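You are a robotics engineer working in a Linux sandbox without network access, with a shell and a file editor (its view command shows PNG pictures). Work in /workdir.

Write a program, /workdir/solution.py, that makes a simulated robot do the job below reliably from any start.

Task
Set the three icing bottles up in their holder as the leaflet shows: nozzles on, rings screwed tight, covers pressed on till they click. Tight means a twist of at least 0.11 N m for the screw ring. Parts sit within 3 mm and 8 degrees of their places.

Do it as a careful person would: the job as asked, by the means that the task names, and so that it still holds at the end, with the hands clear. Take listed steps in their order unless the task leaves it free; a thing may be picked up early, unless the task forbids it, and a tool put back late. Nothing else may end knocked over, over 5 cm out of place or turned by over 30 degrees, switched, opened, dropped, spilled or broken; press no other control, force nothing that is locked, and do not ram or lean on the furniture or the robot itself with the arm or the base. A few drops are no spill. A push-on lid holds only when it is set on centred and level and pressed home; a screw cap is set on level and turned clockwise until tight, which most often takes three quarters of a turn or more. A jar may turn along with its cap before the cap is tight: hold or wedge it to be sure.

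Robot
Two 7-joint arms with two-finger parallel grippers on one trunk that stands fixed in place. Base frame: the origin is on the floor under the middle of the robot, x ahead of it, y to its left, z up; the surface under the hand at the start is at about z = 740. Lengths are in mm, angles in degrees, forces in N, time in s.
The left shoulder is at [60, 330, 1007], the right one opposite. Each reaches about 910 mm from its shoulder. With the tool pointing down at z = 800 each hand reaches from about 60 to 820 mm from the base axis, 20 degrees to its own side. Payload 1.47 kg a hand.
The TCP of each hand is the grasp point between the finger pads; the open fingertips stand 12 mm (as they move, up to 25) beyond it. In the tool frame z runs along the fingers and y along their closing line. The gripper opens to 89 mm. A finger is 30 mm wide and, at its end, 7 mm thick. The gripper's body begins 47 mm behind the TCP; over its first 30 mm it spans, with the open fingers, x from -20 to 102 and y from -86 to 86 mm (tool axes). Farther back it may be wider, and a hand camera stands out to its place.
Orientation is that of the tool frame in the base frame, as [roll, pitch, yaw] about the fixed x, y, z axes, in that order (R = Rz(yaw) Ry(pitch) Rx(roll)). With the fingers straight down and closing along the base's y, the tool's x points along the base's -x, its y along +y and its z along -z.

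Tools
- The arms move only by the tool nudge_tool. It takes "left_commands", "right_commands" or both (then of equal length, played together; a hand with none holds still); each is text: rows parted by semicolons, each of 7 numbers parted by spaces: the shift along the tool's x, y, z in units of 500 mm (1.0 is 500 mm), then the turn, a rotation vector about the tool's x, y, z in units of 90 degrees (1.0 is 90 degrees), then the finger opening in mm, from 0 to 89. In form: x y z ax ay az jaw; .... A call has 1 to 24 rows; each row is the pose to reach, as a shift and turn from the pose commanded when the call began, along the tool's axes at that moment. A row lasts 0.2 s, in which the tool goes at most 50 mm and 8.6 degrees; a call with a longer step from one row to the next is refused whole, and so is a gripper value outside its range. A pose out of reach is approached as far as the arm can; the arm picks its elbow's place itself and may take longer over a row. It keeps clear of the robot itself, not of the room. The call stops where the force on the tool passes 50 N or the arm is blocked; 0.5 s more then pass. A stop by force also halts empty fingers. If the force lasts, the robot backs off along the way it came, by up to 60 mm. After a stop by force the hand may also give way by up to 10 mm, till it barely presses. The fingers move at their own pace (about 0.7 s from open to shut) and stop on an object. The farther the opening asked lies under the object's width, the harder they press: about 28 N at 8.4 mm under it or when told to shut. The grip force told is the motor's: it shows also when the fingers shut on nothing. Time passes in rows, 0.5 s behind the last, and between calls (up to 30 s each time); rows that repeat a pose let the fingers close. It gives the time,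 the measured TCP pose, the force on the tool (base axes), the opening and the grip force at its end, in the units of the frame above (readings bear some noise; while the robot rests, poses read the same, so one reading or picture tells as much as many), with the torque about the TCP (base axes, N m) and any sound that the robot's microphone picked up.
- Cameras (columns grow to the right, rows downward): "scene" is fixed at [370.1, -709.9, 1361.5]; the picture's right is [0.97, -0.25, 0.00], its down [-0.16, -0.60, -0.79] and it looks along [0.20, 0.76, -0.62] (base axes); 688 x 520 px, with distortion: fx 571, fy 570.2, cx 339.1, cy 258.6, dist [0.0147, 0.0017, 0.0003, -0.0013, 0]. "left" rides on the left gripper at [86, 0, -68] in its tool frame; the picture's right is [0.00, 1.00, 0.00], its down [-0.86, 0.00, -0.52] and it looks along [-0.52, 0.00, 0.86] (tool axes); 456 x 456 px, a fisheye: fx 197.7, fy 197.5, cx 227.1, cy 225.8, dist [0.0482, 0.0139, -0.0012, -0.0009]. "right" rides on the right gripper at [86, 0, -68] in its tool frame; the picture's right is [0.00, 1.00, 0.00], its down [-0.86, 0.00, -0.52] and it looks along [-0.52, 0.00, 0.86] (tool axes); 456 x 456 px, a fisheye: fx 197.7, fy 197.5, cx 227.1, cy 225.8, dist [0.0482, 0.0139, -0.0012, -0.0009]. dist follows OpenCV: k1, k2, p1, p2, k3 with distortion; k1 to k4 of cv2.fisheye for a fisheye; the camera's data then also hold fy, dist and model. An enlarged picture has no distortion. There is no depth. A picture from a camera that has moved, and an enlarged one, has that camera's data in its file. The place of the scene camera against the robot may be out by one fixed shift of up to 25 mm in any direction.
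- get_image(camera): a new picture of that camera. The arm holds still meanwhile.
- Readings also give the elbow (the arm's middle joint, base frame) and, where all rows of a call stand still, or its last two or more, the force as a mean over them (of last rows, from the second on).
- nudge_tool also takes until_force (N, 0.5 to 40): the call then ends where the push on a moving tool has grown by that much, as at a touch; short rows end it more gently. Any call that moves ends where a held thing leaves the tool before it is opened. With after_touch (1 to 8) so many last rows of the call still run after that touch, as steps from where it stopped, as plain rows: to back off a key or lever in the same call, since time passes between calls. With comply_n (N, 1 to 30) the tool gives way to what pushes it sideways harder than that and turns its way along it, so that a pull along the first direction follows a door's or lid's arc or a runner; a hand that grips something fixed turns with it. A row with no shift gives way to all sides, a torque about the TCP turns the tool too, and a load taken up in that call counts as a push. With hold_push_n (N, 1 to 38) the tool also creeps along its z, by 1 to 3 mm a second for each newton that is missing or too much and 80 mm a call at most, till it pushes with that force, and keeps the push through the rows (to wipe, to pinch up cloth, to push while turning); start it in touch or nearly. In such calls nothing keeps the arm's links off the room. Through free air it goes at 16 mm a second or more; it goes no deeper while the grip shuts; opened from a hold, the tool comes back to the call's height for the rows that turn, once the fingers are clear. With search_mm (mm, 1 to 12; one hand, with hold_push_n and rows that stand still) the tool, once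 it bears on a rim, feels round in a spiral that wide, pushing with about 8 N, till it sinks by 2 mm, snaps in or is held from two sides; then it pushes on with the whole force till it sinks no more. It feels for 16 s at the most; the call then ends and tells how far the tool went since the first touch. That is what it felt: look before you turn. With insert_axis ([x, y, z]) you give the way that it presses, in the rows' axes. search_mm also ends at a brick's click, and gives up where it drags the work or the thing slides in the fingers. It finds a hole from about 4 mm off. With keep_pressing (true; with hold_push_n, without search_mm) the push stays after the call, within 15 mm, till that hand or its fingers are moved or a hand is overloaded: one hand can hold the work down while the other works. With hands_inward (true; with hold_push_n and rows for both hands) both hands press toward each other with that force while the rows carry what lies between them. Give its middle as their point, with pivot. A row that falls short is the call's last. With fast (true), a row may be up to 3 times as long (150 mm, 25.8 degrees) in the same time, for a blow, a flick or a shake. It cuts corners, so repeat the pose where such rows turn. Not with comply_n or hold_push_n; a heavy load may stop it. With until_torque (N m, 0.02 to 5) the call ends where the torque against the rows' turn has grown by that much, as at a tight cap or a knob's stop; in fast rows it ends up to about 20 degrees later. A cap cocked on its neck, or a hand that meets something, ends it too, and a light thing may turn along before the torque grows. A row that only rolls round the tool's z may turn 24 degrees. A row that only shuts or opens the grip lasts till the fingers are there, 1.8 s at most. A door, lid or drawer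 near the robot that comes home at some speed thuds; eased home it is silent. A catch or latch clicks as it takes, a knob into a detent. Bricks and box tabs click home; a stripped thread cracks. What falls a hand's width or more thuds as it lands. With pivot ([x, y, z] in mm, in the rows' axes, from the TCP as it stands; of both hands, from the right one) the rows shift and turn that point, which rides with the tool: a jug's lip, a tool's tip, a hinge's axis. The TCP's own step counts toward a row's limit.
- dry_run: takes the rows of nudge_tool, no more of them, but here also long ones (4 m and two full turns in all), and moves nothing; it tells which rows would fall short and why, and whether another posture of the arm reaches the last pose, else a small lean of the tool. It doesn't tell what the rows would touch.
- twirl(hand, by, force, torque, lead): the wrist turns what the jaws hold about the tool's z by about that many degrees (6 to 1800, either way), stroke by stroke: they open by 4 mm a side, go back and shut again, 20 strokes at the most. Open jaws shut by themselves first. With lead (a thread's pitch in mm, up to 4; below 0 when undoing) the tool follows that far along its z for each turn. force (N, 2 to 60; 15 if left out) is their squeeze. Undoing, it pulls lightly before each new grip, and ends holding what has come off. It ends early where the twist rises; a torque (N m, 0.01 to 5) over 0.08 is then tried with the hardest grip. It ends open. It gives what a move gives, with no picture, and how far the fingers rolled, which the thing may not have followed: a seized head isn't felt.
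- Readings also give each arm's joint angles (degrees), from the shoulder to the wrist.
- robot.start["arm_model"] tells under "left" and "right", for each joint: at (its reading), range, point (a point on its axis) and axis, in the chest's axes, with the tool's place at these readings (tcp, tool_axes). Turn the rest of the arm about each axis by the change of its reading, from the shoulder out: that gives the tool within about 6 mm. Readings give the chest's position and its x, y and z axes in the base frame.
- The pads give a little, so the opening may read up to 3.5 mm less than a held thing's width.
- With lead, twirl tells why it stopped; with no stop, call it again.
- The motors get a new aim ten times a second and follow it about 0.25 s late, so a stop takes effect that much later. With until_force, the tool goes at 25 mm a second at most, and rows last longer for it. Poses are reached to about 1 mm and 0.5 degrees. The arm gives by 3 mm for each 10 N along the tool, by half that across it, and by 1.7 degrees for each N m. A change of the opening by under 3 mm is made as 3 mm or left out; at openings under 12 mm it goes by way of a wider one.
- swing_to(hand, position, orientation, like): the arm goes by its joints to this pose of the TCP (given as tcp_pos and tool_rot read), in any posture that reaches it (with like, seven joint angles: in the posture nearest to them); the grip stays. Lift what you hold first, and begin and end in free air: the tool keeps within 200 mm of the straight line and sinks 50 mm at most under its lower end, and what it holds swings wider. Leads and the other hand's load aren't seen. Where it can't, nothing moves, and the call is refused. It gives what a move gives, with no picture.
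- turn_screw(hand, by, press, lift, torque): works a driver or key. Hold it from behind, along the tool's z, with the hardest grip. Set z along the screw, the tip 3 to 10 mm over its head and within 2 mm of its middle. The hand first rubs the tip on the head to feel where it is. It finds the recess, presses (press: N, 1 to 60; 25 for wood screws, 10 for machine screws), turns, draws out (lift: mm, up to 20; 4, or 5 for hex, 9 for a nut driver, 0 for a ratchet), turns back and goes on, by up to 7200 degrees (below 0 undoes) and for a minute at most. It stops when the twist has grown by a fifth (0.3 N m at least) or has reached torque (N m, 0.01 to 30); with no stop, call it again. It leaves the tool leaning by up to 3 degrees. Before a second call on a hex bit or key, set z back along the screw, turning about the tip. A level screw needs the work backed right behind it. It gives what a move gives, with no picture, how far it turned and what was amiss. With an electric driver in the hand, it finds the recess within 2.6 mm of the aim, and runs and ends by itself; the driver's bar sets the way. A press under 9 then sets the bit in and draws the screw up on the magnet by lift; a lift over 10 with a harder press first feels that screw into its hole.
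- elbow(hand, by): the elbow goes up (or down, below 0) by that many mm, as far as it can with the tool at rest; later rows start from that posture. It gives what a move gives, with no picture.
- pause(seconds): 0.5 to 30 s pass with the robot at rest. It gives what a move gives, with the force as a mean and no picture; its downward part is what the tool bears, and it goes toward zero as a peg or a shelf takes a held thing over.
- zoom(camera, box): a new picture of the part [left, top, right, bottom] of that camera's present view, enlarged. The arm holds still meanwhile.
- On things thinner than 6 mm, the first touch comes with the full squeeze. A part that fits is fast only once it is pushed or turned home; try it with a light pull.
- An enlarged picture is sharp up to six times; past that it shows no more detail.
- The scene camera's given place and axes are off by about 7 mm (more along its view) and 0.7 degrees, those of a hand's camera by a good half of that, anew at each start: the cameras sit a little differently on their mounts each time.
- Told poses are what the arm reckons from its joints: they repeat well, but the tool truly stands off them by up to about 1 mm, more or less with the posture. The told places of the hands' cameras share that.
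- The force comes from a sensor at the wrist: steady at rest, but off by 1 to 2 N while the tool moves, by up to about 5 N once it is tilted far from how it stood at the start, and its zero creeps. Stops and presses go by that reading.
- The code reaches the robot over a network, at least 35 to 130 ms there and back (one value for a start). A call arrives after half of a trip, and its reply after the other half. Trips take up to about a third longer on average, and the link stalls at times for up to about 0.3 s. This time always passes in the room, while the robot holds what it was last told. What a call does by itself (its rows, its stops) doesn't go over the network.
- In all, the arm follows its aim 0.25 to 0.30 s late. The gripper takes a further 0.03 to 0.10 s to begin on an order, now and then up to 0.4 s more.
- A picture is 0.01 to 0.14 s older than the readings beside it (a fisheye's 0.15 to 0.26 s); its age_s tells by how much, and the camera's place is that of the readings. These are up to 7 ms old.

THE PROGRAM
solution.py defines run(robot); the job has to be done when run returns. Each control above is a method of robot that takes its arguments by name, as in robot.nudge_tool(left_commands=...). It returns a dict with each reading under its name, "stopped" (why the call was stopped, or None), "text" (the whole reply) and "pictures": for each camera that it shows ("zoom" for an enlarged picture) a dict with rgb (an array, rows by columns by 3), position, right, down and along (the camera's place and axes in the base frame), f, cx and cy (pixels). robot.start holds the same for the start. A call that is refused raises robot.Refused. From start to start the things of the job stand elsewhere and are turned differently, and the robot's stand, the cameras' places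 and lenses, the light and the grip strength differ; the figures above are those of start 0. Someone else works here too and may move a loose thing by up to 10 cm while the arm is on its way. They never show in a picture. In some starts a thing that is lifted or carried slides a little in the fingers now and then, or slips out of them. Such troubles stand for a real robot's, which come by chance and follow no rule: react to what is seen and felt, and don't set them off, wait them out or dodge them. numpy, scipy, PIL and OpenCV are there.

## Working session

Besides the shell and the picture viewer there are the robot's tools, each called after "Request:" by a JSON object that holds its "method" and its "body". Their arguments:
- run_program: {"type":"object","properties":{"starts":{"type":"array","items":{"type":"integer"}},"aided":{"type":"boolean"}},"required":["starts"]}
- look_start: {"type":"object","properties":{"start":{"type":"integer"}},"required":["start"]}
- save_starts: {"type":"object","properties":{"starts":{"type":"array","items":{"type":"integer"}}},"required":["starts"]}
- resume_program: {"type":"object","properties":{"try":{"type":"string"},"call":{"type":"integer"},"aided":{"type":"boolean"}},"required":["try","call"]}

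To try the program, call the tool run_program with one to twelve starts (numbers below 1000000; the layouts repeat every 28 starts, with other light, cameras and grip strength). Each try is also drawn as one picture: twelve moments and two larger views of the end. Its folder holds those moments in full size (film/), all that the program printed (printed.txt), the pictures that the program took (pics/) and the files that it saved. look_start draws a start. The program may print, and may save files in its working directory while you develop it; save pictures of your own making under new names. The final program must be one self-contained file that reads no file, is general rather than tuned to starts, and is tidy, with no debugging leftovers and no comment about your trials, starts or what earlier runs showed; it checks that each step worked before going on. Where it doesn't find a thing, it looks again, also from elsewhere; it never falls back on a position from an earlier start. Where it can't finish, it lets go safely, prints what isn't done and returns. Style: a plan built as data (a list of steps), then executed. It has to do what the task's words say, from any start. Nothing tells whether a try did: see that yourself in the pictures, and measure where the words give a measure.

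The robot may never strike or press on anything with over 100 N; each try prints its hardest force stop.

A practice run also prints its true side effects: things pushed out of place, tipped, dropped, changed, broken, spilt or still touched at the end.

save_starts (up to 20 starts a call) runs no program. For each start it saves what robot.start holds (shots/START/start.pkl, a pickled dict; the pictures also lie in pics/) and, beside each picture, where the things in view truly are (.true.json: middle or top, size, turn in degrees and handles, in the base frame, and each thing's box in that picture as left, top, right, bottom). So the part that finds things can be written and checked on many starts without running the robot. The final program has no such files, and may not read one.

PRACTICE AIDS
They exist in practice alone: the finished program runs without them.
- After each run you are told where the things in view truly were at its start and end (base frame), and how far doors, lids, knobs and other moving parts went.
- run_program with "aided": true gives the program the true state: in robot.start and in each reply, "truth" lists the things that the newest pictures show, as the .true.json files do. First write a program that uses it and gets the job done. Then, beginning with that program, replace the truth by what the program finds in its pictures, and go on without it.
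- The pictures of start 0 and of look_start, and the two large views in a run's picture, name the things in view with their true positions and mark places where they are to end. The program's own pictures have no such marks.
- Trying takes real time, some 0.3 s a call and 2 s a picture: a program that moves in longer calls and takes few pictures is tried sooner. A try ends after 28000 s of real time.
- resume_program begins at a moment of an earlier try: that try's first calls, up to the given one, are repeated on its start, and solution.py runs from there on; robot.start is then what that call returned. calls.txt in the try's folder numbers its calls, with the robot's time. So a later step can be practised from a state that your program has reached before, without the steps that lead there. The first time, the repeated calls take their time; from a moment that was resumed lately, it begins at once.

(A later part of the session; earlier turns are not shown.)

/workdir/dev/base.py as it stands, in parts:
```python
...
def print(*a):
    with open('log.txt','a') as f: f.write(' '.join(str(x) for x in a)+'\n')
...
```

View /tmp/m.png

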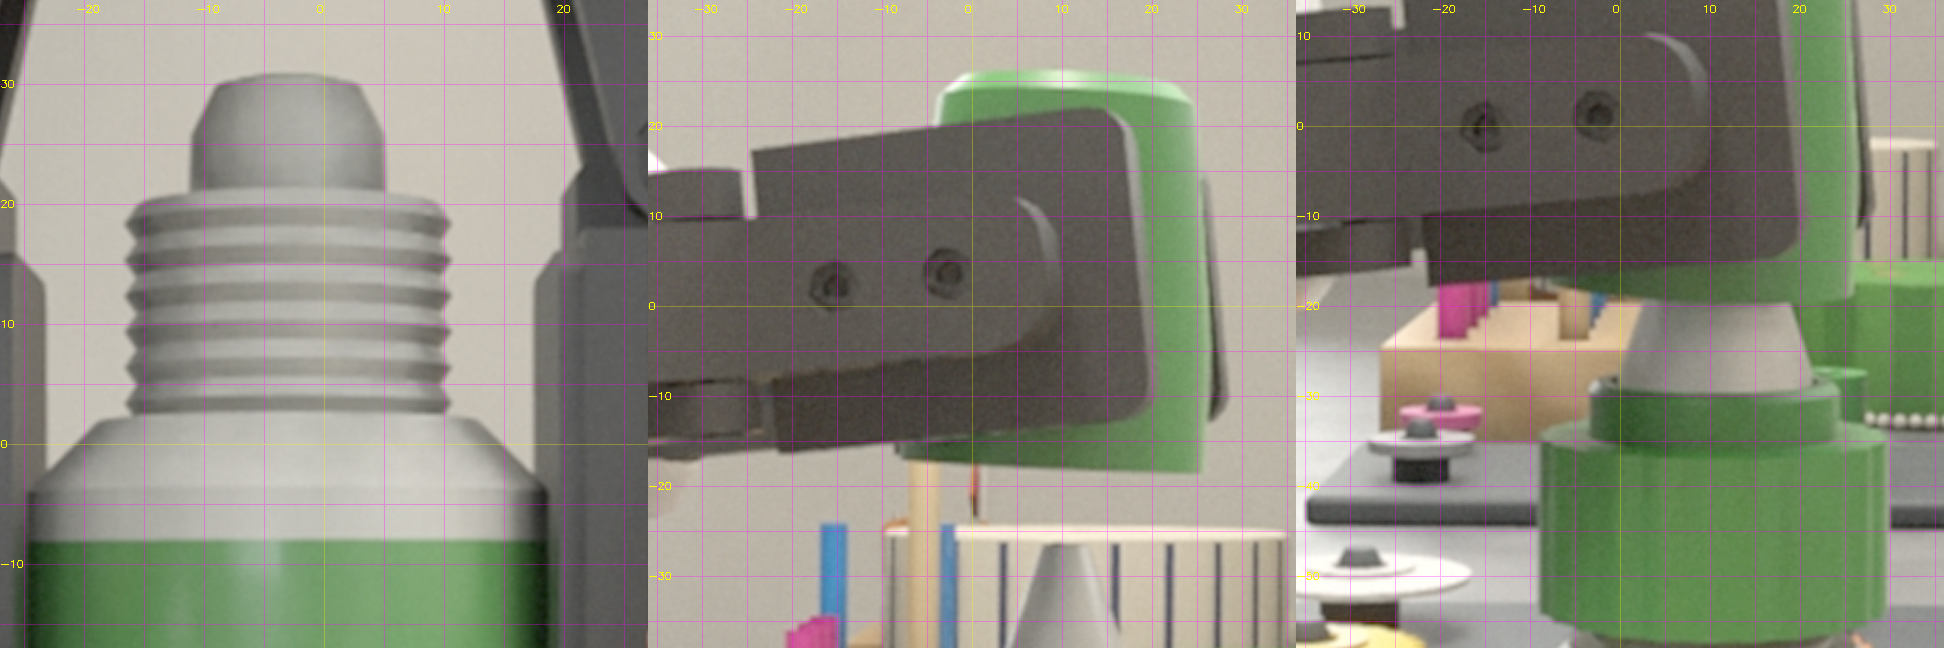

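```bash
cd /workdir; ls; ls dev runs; cat dev/base.py
```

```text
dev
log.txt
pics
runs
shots
solution.py
start0
dev:
am.py
base.py
e1.py
e2.py
e3.py
e4.py
e5.py
grid.py
mont.py

runs:
003_start1
004_start1
005_start0
006_start0
007_start0
008_start0
009_start0
010_start0
011_start0
012_start0
013_start28
013_start29
013_start30
013_start31
import numpy as np, cv2, json, pickle
from scipy.spatial.transform import Rotation as Rot
from PIL import Image
Z=np.array([0,0,1.])
SH={'left':np.array([60,330,1007.]),'right':np.array([60,-330,1007.])}
def unit(v): v=np.asarray(v,float); return v/np.linalg.norm(v)
def tool_R(head,lean=0.):
    """tool x (camera side) towards heading; lean>0 tips the fingers towards heading (camera on top)"""
    h=np.array([np.cos(np.radians(head)),np.sin(np.radians(head)),0]); l=np.radians(lean)
    z=-Z*np.cos(l)+h*np.sin(l); x=h*np.cos(l)+Z*np.sin(l)
    return np.column_stack([x,np.cross(z,x),z])
class Arm:
    def __init__(s,model,chest,axes):
        s.at=np.array(model['at']); s.rng=np.array(model['range']); A=np.array(axes).T
        s.pt=np.array(model['point'])@A.T+chest; s.ax=np.array(model['axis'])@A.T
        s.ax/=np.linalg.norm(s.ax,axis=1)[:,None]
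        s.tcp=A@np.array(model['tcp'])+chest; s.R=A@np.array(model['tool_axes']).T
    def fk(s,q):
        R=np.eye(3); t=np.zeros(3); P=[];A=[]
        for i in range(7):
            P.append(R@s.pt[i]+t); A.append(R@s.ax[i])
            Ri=cv2.Rodrigues(s.ax[i]*np.radians(q[i]-s.at[i]))[0]
            t=t+R@(s.pt[i]-Ri@s.pt[i]); R=R@Ri
        return R@s.tcp+t,R@s.R,np.array(P),np.array(A)
class Bot:
    def __init__(s,robot):
        s.r=robot; s.st=dict(robot.start); s.jaw={h:min(89,s.st[h+'_grip_width']+.3) for h in SH}
        s.last=robot.start
    def call(s,name,**k):
        r=getattr(s.r,name)(**k); s.st.update({a:b for a,b in r.items()}); s.last=r; return r
    def pose(s,h): return np.array(s.st[h+'_tcp_pos']),Rot.from_euler('xyz',s.st[h+'_tool_rot'],degrees=True).as_matrix()
    def rows(s,h,poses,jaw):
        p0,R0=s.pose(h); out=[]
        for p,R in poses:
            out.append(' '.join(f'{v:.5f}' for v in [*(R0.T@(p-p0)/500),*(Rot.from_matrix(R0.T@R).as_rotvec()/(np.pi/2)),jaw]))
        return ';'.join(out)
    def move(s,h,p=None,R=None,jaw=None,step=40,astep=8,hold=1,**k):
        if jaw is not None: s.jaw[h]=jaw
        for it in range(6):
            p0,R0=s.pose(h); p1=p0 if p is None else np.array(p,float); R1=R0 if R is None else R
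            rv=Rot.from_matrix(R0.T@R1).as_rotvec()
            n=max(1,int(np.ceil(max(np.linalg.norm(p1-p0)/step,np.degrees(np.linalg.norm(rv))/astep))))
            m=min(n,24-hold)
            poses=[(p0+(p1-p0)*i/n,R0@Rot.from_rotvec(rv*i/n).as_matrix()) for i in range(1,m+1)]
            if m==n: poses+=[poses[-1]]*hold
            r=s.call('nudge_tool',**{h+'_commands':s.rows(h,poses,s.jaw[h])},**k)
            if m==n or r['stopped']: break
        return r
    def show(s,h,tag=''):
        st=s.st
        print(f"{tag:14s} t={st['time']} p={st[h+'_tcp_pos']} r={st[h+'_tool_rot']} F={st[h+'_ft_force']} T={st[h+'_wrist_torque']} w={st[h+'_grip_width']} gf={st[h+'_finger_force']} q={[round(v) for v in st[h+'_joint angles']]} stop={s.last.get('stopped')}", *[f'{k}={v}' for k,v in s.last.items() if 'sound' in k])
def project(pic,P):
    P=np.atleast_2d(P)-pic['position']; x=P@np.array(pic['right']);y=P@np.array(pic['down']);z=P@np.array(pic['along'])
    d=pic.get('dist'); 
    if pic.get('model')=='fisheye':
        r=np.hypot(x,y)+1e-9; th=np.arctan2(r,z); k=th*(1+d[0]*th**2+d[1]*th**4+d[2]*th**6+d[3]*th**8)/r; u,v=x*k,y*k
    else:
        u,v=x/z,y/z
        if d is not None:
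            r2=u*u+v*v; k=1+d[0]*r2+d[1]*r2*r2; u,v=u*k+2*d[2]*u*v+d[3]*(r2+2*u*u),v*k+d[2]*(r2+2*v*v)+2*d[3]*u*v
    return np.column_stack([u*pic['f']+pic['cx'],v*pic.get('fy',pic['f'])+pic['cy']])
LOG=[]
_print=print
def print(*a):
    with open('log.txt','a') as f: f.write(' '.join(str(x) for x in a)+'\n')
CAMP=np.array([86,0,-68.]); CAMA=np.array([[0,1,0],[-.8559,0,-.5172],[-.5172,0,.8559]])
def campic(b,h):
    p,R=b.pose(h); d=dict(b.r.start['pictures'].get(h) or dict(f=197.7,fy=197.5,cx=227.1,cy=225.8,dist=[0.0482, 0.0139, -0.0012, -0.0009],model='fisheye',rgb=np.zeros((456,456,3)))); d['position']=p+R@CAMP; d['right'],d['down'],d['along']=(R@CAMA.T).T; return d
def zoom_at(b,cam,P,rad,name=None):
    pic=b.r.start['pictures']['scene'] if cam=='scene' else campic(b,cam)
    u=project(pic,P)[0]; r=max(pic['f']*rad/np.linalg.norm(np.array(P)-pic['position']),pic['rgb'].shape[1]/12)
    z=b.r.zoom(camera=cam,box=[max(0,int(u[0]-r)),max(0,int(u[1]-r)),min(pic['rgb'].shape[1],int(u[0]+r)),min(pic['rgb'].shape[0],int(u[1]+r))])['pictures']['zoom']
    if name:
        Image.fromarray(z['rgb']).save(name+'.png'); pickle.dump((z,{k:v for k,v in b.st.items() if k!='pictures'}),open(name+'.pkl','wb'))
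    return z
def truth(r):
    th=[t for t in r['truth'] if any(k in t['name'] for k in ('bottle','nozzle','screw ring'))]
    if len(th)!=13: return th
    names='holder bottleR nozzleR bottleB nozzleB bottleG nozzleG ringR coverR ringB coverB ringG coverG'.split()
    return dict(zip(names,th))
def ik(arm,h,p,R,q0=None,iters=60):
    if q0 is None:
        d=p-R[:,2]*247-SH[h]; az=np.degrees(np.arctan2(d[1],d[0])); sg=-1 if h=='left' else 1
        q0=np.array([sg*az,0,0,110,0,70,0.]); R0=arm.fk(q0)[1]
        x=R0.T@Rot.align_vectors([R0[:,2]],[R[:,2]])[0].apply(R[:,0]); q0[6]=sg*np.degrees(np.arctan2(x[1],x[0]))
    q=np.array(q0,float)
    for i in range(iters):
        t,Rt,P,A=arm.fk(q)
        e=np.r_[p-t,200*Rot.from_matrix(R@Rt.T).as_rotvec()]
        if np.linalg.norm(e)<.05 and i>10: break
        J=np.vstack([np.cross(A,t-P).T,200*A.T])
        Ji=J.T@np.linalg.inv(J@J.T+100*np.eye(6))
        n=np.zeros(7); n[2]=-np.radians(q[2])*.3*(i<10)
        dq=Ji@(e-J@n)+n; dq*=min(1,.3/np.abs(dq).max())
        q=np.clip(q+np.degrees(dq),arm.rng[:,0]+2,arm.rng[:,1]-2)
    return q,np.linalg.norm(e)
def swing(b,h,p,R):
    s=b.r.start
    if not hasattr(b,'arm'): b.arm={k:Arm(s['arm_model'][k],np.array(s['chest position']),s['chest axes']) for k in SH}
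    q,e=ik(b.arm[h],h,np.array(p,float),R); print('  ik',np.round(q),round(e,2))
    return b.call('swing_to',hand=h,position=[float(v) for v in p],orientation=Rot.from_matrix(R).as_euler('xyz',degrees=True).tolist(),like=q.tolist())

def extra(r):
    x=[(k,v) for k,v in r.items() if not k.startswith(('left','right','chest','text','truth','pictures','time','stopped'))]
    if x: print('   >>',x)
```

```bash
cd /workdir; cat dev/e5.py; cat dev/mont.py; cat dev/grid.py; cat dev/am.py | head -60; nproc; free -g
```

```text
def both(b,T,n=None):
    cmd={}; P={}
    for h in SH:
        p0,R0=b.pose(h); P[h]=(p0,R0)
    for h in SH:
        p0,R0=P[h]; p1,h0,h1,l0,l1=T[h]
        cmd[h+'_commands']=b.rows(h,[(p0+(p1-p0)*min(1,i/n),tool_R(h0+(h1-h0)*min(1,i/n),l0+(l1-l0)*min(1,i/n))) for i in range(1,n+2)],89)
    return b.call('nudge_tool',fast=True,**cmd)
def run(robot):
    b=Bot(robot); out=[]
    def tiles(tag):
        for h,sg in (('left',1),('right',-1)):
            for x in (420,700):
                for y in (20+sg*240,20-sg*30):
                    z=zoom_at(b,h,np.array([x,y,750.]),170); out.append(dict(tag=tag,hand=h,pic=z,pose=b.pose(h)))
    both(b,{'left':(np.array([480,220,1050.]),180,180,0,0),'right':(np.array([480,-180,1050.]),180,180,0,0)},5); b.show('left'); b.show('right')
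    tiles('A')
    z=zoom_at(b,'left',np.array([900,0,880.]),150,'leafL'); z=zoom_at(b,'right',np.array([900,0,880.]),150,'leafR')
    both(b,{'left':(np.array([520,220,1000.]),180,360,0,31),'right':(np.array([520,-180,1000.]),180,0,0,31)},10); b.show('left'); b.show('right')
    tiles('B')
    pickle.dump(dict(views=out,truth=b.st['truth'],truth0=robot.start['truth'],start={k:v for k,v in robot.start.items() if k!='pictures'},lens={h:{k:v for k,v in robot.start['pictures'][h].items() if k!='rgb'} for h in SH}),open('survey.pkl','wb'))
import sys
from PIL import Image, ImageDraw
# usage: mont.py cols scale files...
cols=int(sys.argv[1]); sc=float(sys.argv[2]); fs=sys.argv[3:]
ims=[Image.open(f).convert('RGB') for f in fs]
ims=[i.resize((int(i.width*sc),int(i.height*sc)),Image.LANCZOS) for i in ims]
w=max(i.width for i in ims); h=max(i.height for i in ims)
W=Image.new('RGB',(w*cols,h*((len(ims)+cols-1)//cols)))
for k,i in enumerate(ims):
    ImageDraw.Draw(i).text((3,3),fs[k].split('/')[-1][:30],fill=(255,0,255))
    W.paste(i,(w*(k%cols),h*(k//cols)))
W.save('/tmp/m.png')
import sys,pickle,numpy as np,cv2
sys.path.insert(0,'/workdir/dev')
from base import *
def rect(name,half,scale,cz=0,step=10,hand='left',ax=(1,0,0)):
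    z,st=pickle.load(open(name+'.pkl','rb')); p=np.array(st[hand+'_tcp_pos'])
    n=int(2*half*scale); u=(np.arange(n)/scale-half)
    X,Y=np.meshgrid(u,-u+cz)
    P=p+X.reshape(-1,1)*np.array(ax)+Y.reshape(-1,1)*Z
    uv=project(z,P).reshape(n,n,2).astype(np.float32)
    im=cv2.remap(z['rgb'],uv[...,0],uv[...,1],cv2.INTER_CUBIC)
    im=(255*(im/255.)**.6).astype(np.uint8)
    ov=im.copy()
    for k in range(-300,301,step):
        x=int(round((k+half)*scale)); y=int(round((half-k+cz)*scale))
        cv2.line(ov,(x,0),(x,n),(255,0,255) if k else (255,255,0),1); cv2.line(ov,(0,y),(n,y),(255,0,255) if k else (255,255,0),1)
    im=cv2.addWeighted(im,.7,ov,.3,0)
    for k in range(-300,301,step*2):
        x=int(round((k+half)*scale)); y=int(round((half-k+cz)*scale))
        cv2.putText(im,str(k),(x-8,12),0,.35,(255,255,0));cv2.putText(im,str(k),(0,y+3),0,.35,(255,255,0))
    return im
AM={'left': {'at': [41.56, -10.95, -13.86, 115.18, -2.69, 75.47, -151.34], 'range': [[-175.0, 175.0], [-116.0, 118.0], [-175.0, 175.0], [-3.0, 181.0], [-175.0, 175.0], [-95.0, 178.0], [-175.0, 175.0]], 'point': [[60.0, 330.0, 0.0], [60.0, 330.0, 0.0], [18.4, 366.9, 287.7], [64.1, 343.1, 297.3], [374.0, 178.2, 286.4], [374.0, 178.2, 286.4], [440.7, 141.8, 189.4]], 'axis': [[0.0, 0.0, -1.0], [0.6634, 0.7483, 0.0], [0.1421, -0.126, -0.9818], [0.4681, 0.8825, -0.0455], [-0.8498, 0.4637, 0.2509], [0.479, 0.8778, 0.0], [0.0001, 0.0, 1.0]], 'slides': [False, False, False, False, False, False, False], 'tcp': [440.7, 141.8, 39.6], 'tool_axes': [[-1.0, -0.0008, 0.0001], [-0.0008, 1.0, 0.0], [-0.0001, 0.0, -1.0]]}, 'right': {'at': [78.01, -36.63, -46.3, 126.22, -25.85, 81.91, -138.11], 'range': [[-175.0, 175.0], [-116.0, 118.0], [-175.0, 175.0], [-3.0, 181.0], [-175.0, 175.0], [-95.0, 178.0], [-175.0, 175.0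]], 'point': [[60.0, -330.0, 0.0], [60.0, -330.0, 0.0], [23.7, -501.0, 235.1], [66.8, -480.4, 256.8], [349.1, -272.5, 277.3], [349.1, -272.5, 277.3], [405.6, -221.8, 180.3]], 'axis': [[0.0, 0.0, 1.0], [-0.9782, 0.2078, 0.0], [-0.124, -0.5837, 0.8025], [-0.5553, 0.711, 0.4314], [0.7367, 0.6612, -0.1416], [-0.668, 0.7442, -0.0003], [-0.0005, -0.0009, -1.0]], 'slides': [False, False, False, False, False, False, False], 'tcp': [405.5, -221.9, 30.5], 'tool_axes': [[-1.0, -0.0003, 0.0005], [-0.0003, 1.0, -0.0009], [-0.0005, -0.0009, -1.0]]}}
2
               total        used        free      shared  buff/cache   available
Mem:               3           0           3           0           0           3
Swap:              0           0           0
```

```bash
cd /workdir; python dev/mont.py 4 0.6 $(for s in 2 3 4 5 6 7 26 27; do ls shots/$s/pics/*scene.png; done); cat shots/3/pics/*scene.true.json | head -60
```

```text
{"time_s": 0.0, "things": [{"name": "bottle holder", "centre": [593.0, -41.0, 755.0], "size": [255.0, 85.0, 30.0], "yaw": -93.0, "tilt": 0, "foot_top_z": [740.0, 770.0], "box": [206, 266, 321, 390]}, {"name": "icing bottle", "centre": [689.0, 213.0, 791.0], "size": [44.0, 44.0, 102.0], "yaw": 19.0, "tilt": 0, "foot_top_z": [740.0, 842.0], "box": [102, 380, 150, 457]}, {"name": "round nozzle", "centre": [489.0, 25.0, 758.0], "size": [26.0, 26.0, 36.0], "yaw": -41.0, "tilt": 0, "foot_top_z": [740.0, 776.0], "box": [315, 347, 334, 374]}, {"name": "icing bottle", "centre": [407.0, 160.0, 791.0], "size": [44.0, 44.0, 102.0], "yaw": 35.0, "tilt": 0, "foot_top_z": [740.0, 842.0], "box": [344, 389, 382, 465]}, {"name": "star nozzle", "centre": [732.0, 121.0, 759.0], "size": [26.0, 26.0, 38.0], "yaw": 113.0, "tilt": 0, "foot_top_z": [740.0, 778.0], "box": [127, 364, 147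, 393]}, {"name": "icing bottle", "centre": [496.0, 176.0, 791.0], "size": [44.0, 44.0, 102.0], "yaw": -34.0, "tilt": 0, "foot_top_z": [740.0, 842.0], "box": [267, 385, 306, 461]}, {"name": "grass nozzle", "centre": [578.0, 135.0, 756.0], "size": [26.0, 26.0, 33.0], "yaw": 172.0, "tilt": 0, "foot_top_z": [740.0, 773.0], "box": [228, 391, 249, 421]}, {"name": "screw ring", "centre": [718.0, -19.0, 753.0], "size": [38.0, 38.0, 25.0], "yaw": -26.0, "tilt": 0, "foot_top_z": [740.0, 765.0], "box": [177, 307, 203, 334]}, {"name": "nozzle cover", "centre": [725.0, -100.0, 756.0], "size": [34.0, 34.0, 42.0], "yaw": -67.0, "tilt": 96, "foot_top_z": [737.0, 775.0], "box": [196, 275, 217, 303]}, {"name": "screw ring", "centre": [562.0, -217.0, 753.0], "size": [38.0, 38.0, 25.0], "yaw": -54.0, "tilt": 0, "foot_top_z": [740.0, 765.0], "box": [308, 255, 329, 276]}, {"name": "nozzle cover", "centre": [480.0, -129.0, 756.0], "size": [34.0, 34.0, 42.0], "yaw": 129.0, "tilt": 96, "foot_top_z": [737.0, 775.0], "box": [338, 281, 366, 311]}, {"name": "screw ring", "centre": [428.0, 78.0, 753.0], "size": [38.0, 38.0, 25.0], "yaw": -179.0, "tilt": 0, "foot_top_z": [740.0, 765.0], "box": [344, 381, 373, 407]}, {"name": "nozzle cover", "centre": [376.0, -92.0, 756.0], "size": [34.0, 34.0, 42.0], "yaw": -19.0, "tilt": 96, "foot_top_z": [737.0, 775.0], "box": [398, 308, 430, 334]}, {"name": "stitch wheel", "centre": [518.0, -378.0, 763.0], "size": [49.0, 49.0, 6.0], "yaw": -90.0, "tilt": 0, "foot_top_z": [760.0, 766.0], "box": [349, 213, 373, 226]}, {"name": "wavy wheel", "centre": [608.0, -378.0, 763.0], "size": [52.0, 52.0, 6.0], "yaw": -90.0, "tilt": 0, "foot_top_z": [760.0, 766.0], "box": [304, 207, 330, 221]}, {"name": "edge wheel", "centre": [518.0, -462.0, 763.0], "size": [52.0, 52.0, 6.0],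 "yaw": -90.0, "tilt": 0, "foot_top_z": [760.0, 766.0], "box": [356, 194, 381, 207]}]}
```

View /tmp/m.png

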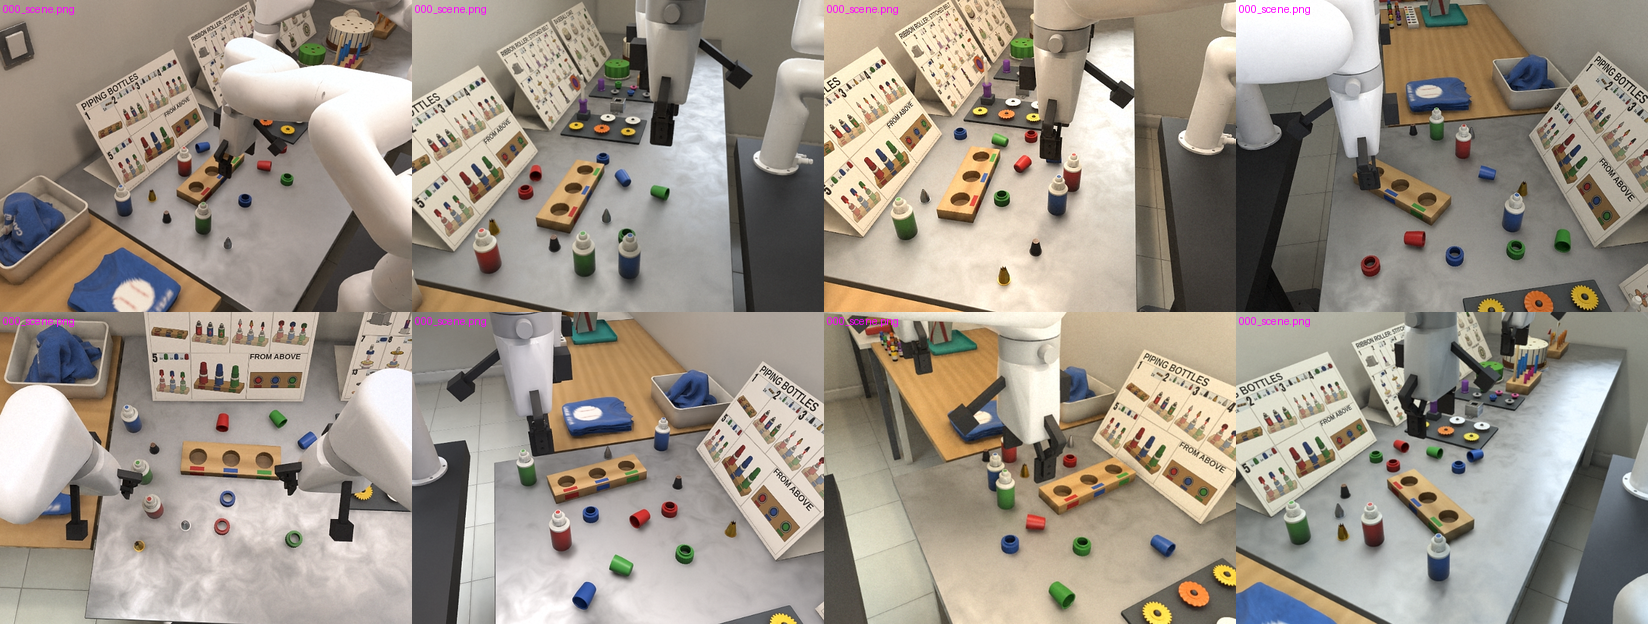

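```bash
cd /workdir; cat > dev/tiles.py <<'E'
import sys,pickle,numpy as np
from PIL import Image, ImageDraw
d=pickle.load(open(sys.argv[1],'rb')); V=d['views']; cols=int(sys.argv[2]) if len(sys.argv)>2 else 4; sc=float(sys.argv[3]) if len(sys.argv)>3 else .8
w=int(456*sc); W=Image.new('RGB',(w*cols,w*((len(V)+cols-1)//cols)))
for k,v in enumerate(V):
    i=Image.fromarray(v['pic']['rgb']); i=i.resize((int(i.width*sc),int(i.height*sc)),Image.LANCZOS); ImageDraw.Draw(i).text((3,3),f"{k} {v.get('tag')} {v['hand']} f={v['pic']['f']:.0f}",fill=(255,0,255)); W.paste(i,(w*(k%cols),w*(k//cols)))
W.save('/tmp/m.png')
E
python dev/tiles.py runs/013_start30/survey.pkl 4 .85; cat runs/013_start30/log.txt; python - <<'E'
import json,glob,numpy as np
for s in range(28):
    th={}
    for f in glob.glob(f'/workdir/shots/{s}/pics/*.true.json'):
        for t in json.load(open(f))['things']:
            th[(t['name'],tuple(t['centre']))]=t
    L=[t for t in th.values() if any(k in t['name'] for k in ('bottle','nozzle','screw ring'))]
    o=[]
    for k,ab in (('holder','H'),('icing','b'),('round n','nR'),('star n','nB'),('grass n','nG'),('screw ring','r'),('cover','c')):
        for t in L:
            if k in t['name']: o.append(f"{ab}({t['centre'][0]:.0f},{t['centre'][1]:.0f}"+(f",{t['yaw']:.0f})" if ab in 'Hc' else ')'))
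    print(s,' '.join(o))
E
```

```text
               t=1.8 p=[479.8, 220.0, 1050.1] r=[-180.0, 0.0, -179.9] F=[0.1, -0.2, 0.0] T=[0.03, 0.01, 0.0] w=88.8 gf=0.0 q=[37, -10, -20, 113, -3, 76, -162] stop=None
               t=1.8 p=[480.0, -180.1, 1050.3] r=[180.0, 0.1, 180.0] F=[0.1, 0.2, 0.2] T=[-0.02, 0.01, 0.0] w=88.8 gf=0.1 q=[84, -14, -58, 110, -12, 77, -150] stop=None
               t=5.7 p=[520.2, 219.9, 999.6] r=[179.9, -31.1, 0.2] F=[0.6, 0.6, 0.1] T=[-0.07, 0.09, -0.04] w=88.8 gf=0.1 q=[0, -19, 15, 142, -7, 26, 21] stop=None
               t=5.7 p=[520.1, -180.2, 999.4] r=[179.9, -30.9, -0.3] F=[1.2, 0.7, 1.4] T=[-0.09, 0.27, -0.06] w=88.8 gf=0.0 q=[31, -16, -10, 139, -27, 30, 41] stop=None
0 H(583,-33,-77) b(702,-19) b(716,154) b(359,27) nR(406,-76) nB(470,100) nG(517,227) r(418,-331) r(591,-225) r(430,-216) c(680,-254,-167) c(707,-172,127) c(456,-135,103)
1 H(648,-85,-90) b(353,107) b(566,88) b(764,117) nR(471,150) nB(775,-10) nG(661,-310) r(521,-125) r(496,-210) r(768,-69) c(466,-279,154) c(479,60,-154) c(558,-232,69)
2 H(607,10,-89) b(691,41) b(730,272) b(510,193) nR(422,203) nB(700,188) nG(612,227) r(496,-239) r(468,42) r(409,-111) c(495,-120,19) c(708,-82,-116) c(702,-209,158)
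3 H(593,-41,-93) b(689,213) b(407,160) b(496,176) nR(489,25) nB(732,121) nG(578,135) r(718,-19) r(562,-217) r(428,78) c(725,-100,-67) c(480,-129,129) c(376,-92,-19)
4 H(658,4,-88) b(410,-47) b(432,43) b(742,189) nR(750,83) nB(502,256) nG(456,175) r(556,-235) r(769,-201) r(567,45) c(549,-89,66) c(471,-140,8) c(637,-186,169)
5 H(474,21,-44) b(663,151) b(723,-124) b(601,250) nR(705,231) nB(784,-24) nG(531,279) r(399,-189) r(575,-193) r(709,-197) c(495,-139,161) c(708,44,-24) c(817,-192,62)
6 H(590,-51,-92) b(454,137) b(689,215) b(541,172) nR(418,58) nB(364,167) nG(620,153) r(417,-32) r(488,-44) r(393,-205) c(701,-28,-5) c(652,-251,126) c(718,-176,36)
7 H(519,165,8) b(395,-25) b(741,273) b(339,213) nR(573,268) nB(777,-92) nG(721,92) r(664,6) r(474,39) r(646,-128) c(585,-8,30) c(420,-173,51) c(505,-128,-39)
8 H(674,-96,-90) b(497,68) b(689,149) b(612,116) nR(788,159) nB(591,-14) nG(428,63) r(533,-77) r(772,-14) r(425,-123) c(458,-336,90) c(447,-46,56) c(511,-176,-155)
9 H(482,51,160) b(751,-26) b(763,56) b(665,120) nR(661,-214) nB(660,41) nG(512,182) r(524,-316) r(556,-199) r(444,-206) c(699,-307,176) c(682,-128,-4) c(599,-118,-28)
10 H(657,-23,96) b(648,247) b(516,171) b(703,174) nR(617,154) nB(472,55) nG(568,69) r(541,-12) r(653,-216) r(755,47) c(467,-186,90) c(469,-62,-57) c(778,-94,14)
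11 H(642,19,-84) b(747,-33) b(674,202) b(473,75) nR(743,125) nB(532,259) nG(551,197) r(765,-102) r(547,129) r(724,-242) c(498,-25,79) c(425,-43,88) c(531,-135,163)
12 H(638,-99,-9) b(489,15) b(517,87) b(592,145) nR(434,81) nB(407,-37) nG(432,26) r(595,-262) r(724,69) r(344,-18) c(402,-337,170) c(361,-204,43) c(597,33,135)
13 H(619,107,92) b(462,141) b(464,291) b(381,204) nR(693,168) nB(661,287) nG(579,-173) r(473,-233) r(664,-127) r(392,-79) c(721,22,78) c(699,-210,86) c(524,48,-70)
14 H(651,50,-89) b(765,171) b(543,252) b(681,236) nR(452,68) nB(439,-25) nG(539,-45) r(534,70) r(498,-136) r(343,-50) c(401,-192,-82) c(783,-146,47) c(745,-40,51)
15 H(643,68,-95) b(775,324) b(528,-3) b(632,253) nR(668,321) nB(728,9) nG(759,209) r(579,-127) r(387,-125) r(564,293) c(437,-41,-74) c(721,-182,121) c(750,-87,-110)
16 H(673,-74,-93) b(655,117) b(557,-8) b(740,158) nR(425,164) nB(640,-238) nG(430,118) r(769,6) r(357,-221) r(505,-156) c(444,-162,-166) c(500,-294,-148) c(501,-95,-87)
17 H(649,90,-93) b(627,357) b(746,339) b(758,223) nR(645,288) nB(446,247) nG(561,123) r(770,-26) r(744,57) r(547,66) c(646,-136,-96) c(513,-26,-53) c(729,-136,18)
18 H(567,52,93) b(670,-131) b(720,46) b(458,186) nR(412,-184) nB(541,239) nG(677,169) r(458,35) r(716,-60) r(376,-89) c(575,-180,115) c(501,-285,-175) c(476,-202,-160)
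19 H(413,113,93) b(754,378) b(643,100) b(626,286) nR(668,168) nB(742,150) nG(445,321) r(589,-125) r(723,72) r(666,-135) c(751,5,92) c(588,181,165) c(460,-131,-140)
20 H(614,-47,-86) b(631,152) b(440,217) b(736,139) nR(558,205) nB(518,-38) nG(408,99) r(475,-219) r(735,53) r(410,-23) c(458,-95,-141) c(321,-126,101) c(477,59,18)
21 H(403,26,165) b(411,185) b(569,248) b(659,23) nR(498,225) nB(661,164) nG(666,330) r(426,-165) r(586,-53) r(526,-185) c(674,102,79) c(656,-113,157) c(586,71,118)
22 H(659,-17,-92) b(525,262) b(749,199) b(572,32) nR(496,99) nB(755,-41) nG(450,190) r(365,-112) r(774,45) r(436,4) c(747,-243,-46) c(578,-207,77) c(510,-114,-88)
23 H(598,65,-90) b(534,275) b(691,141) b(415,57) nR(636,275) nB(482,200) nG(481,2) r(422,-155) r(609,-147) r(699,-67) c(369,-46,84) c(480,-83,84) c(698,-2,-6)
24 H(595,-23,-88) b(698,94) b(545,163) b(494,-32) nR(374,190) nB(711,-23) nG(460,172) r(371,-68) r(671,-217) r(571,-215) c(740,-101,88) c(687,-128,95) c(302,-124,1)
25 H(588,9,-86) b(601,190) b(521,194) b(752,240) nR(532,-190) nB(486,52) nG(385,31) r(637,-227) r(681,74) r(327,-232) c(396,-153,-77) c(679,5,-100) c(483,-52,-73)
26 H(737,89,5) b(616,306) b(530,205) b(522,132) nR(812,286) nB(619,217) nG(557,335) r(757,205) r(468,1) r(601,-77) c(546,27,-33) c(751,-158,96) c(495,-160,99)
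27 H(531,14,154) b(576,171) b(407,186) b(724,243) nR(700,141) nB(645,194) nG(740,74) r(702,-89) r(535,-168) r(772,-104) c(739,-185,-19) c(515,-242,-116) c(631,-200,-6)
```

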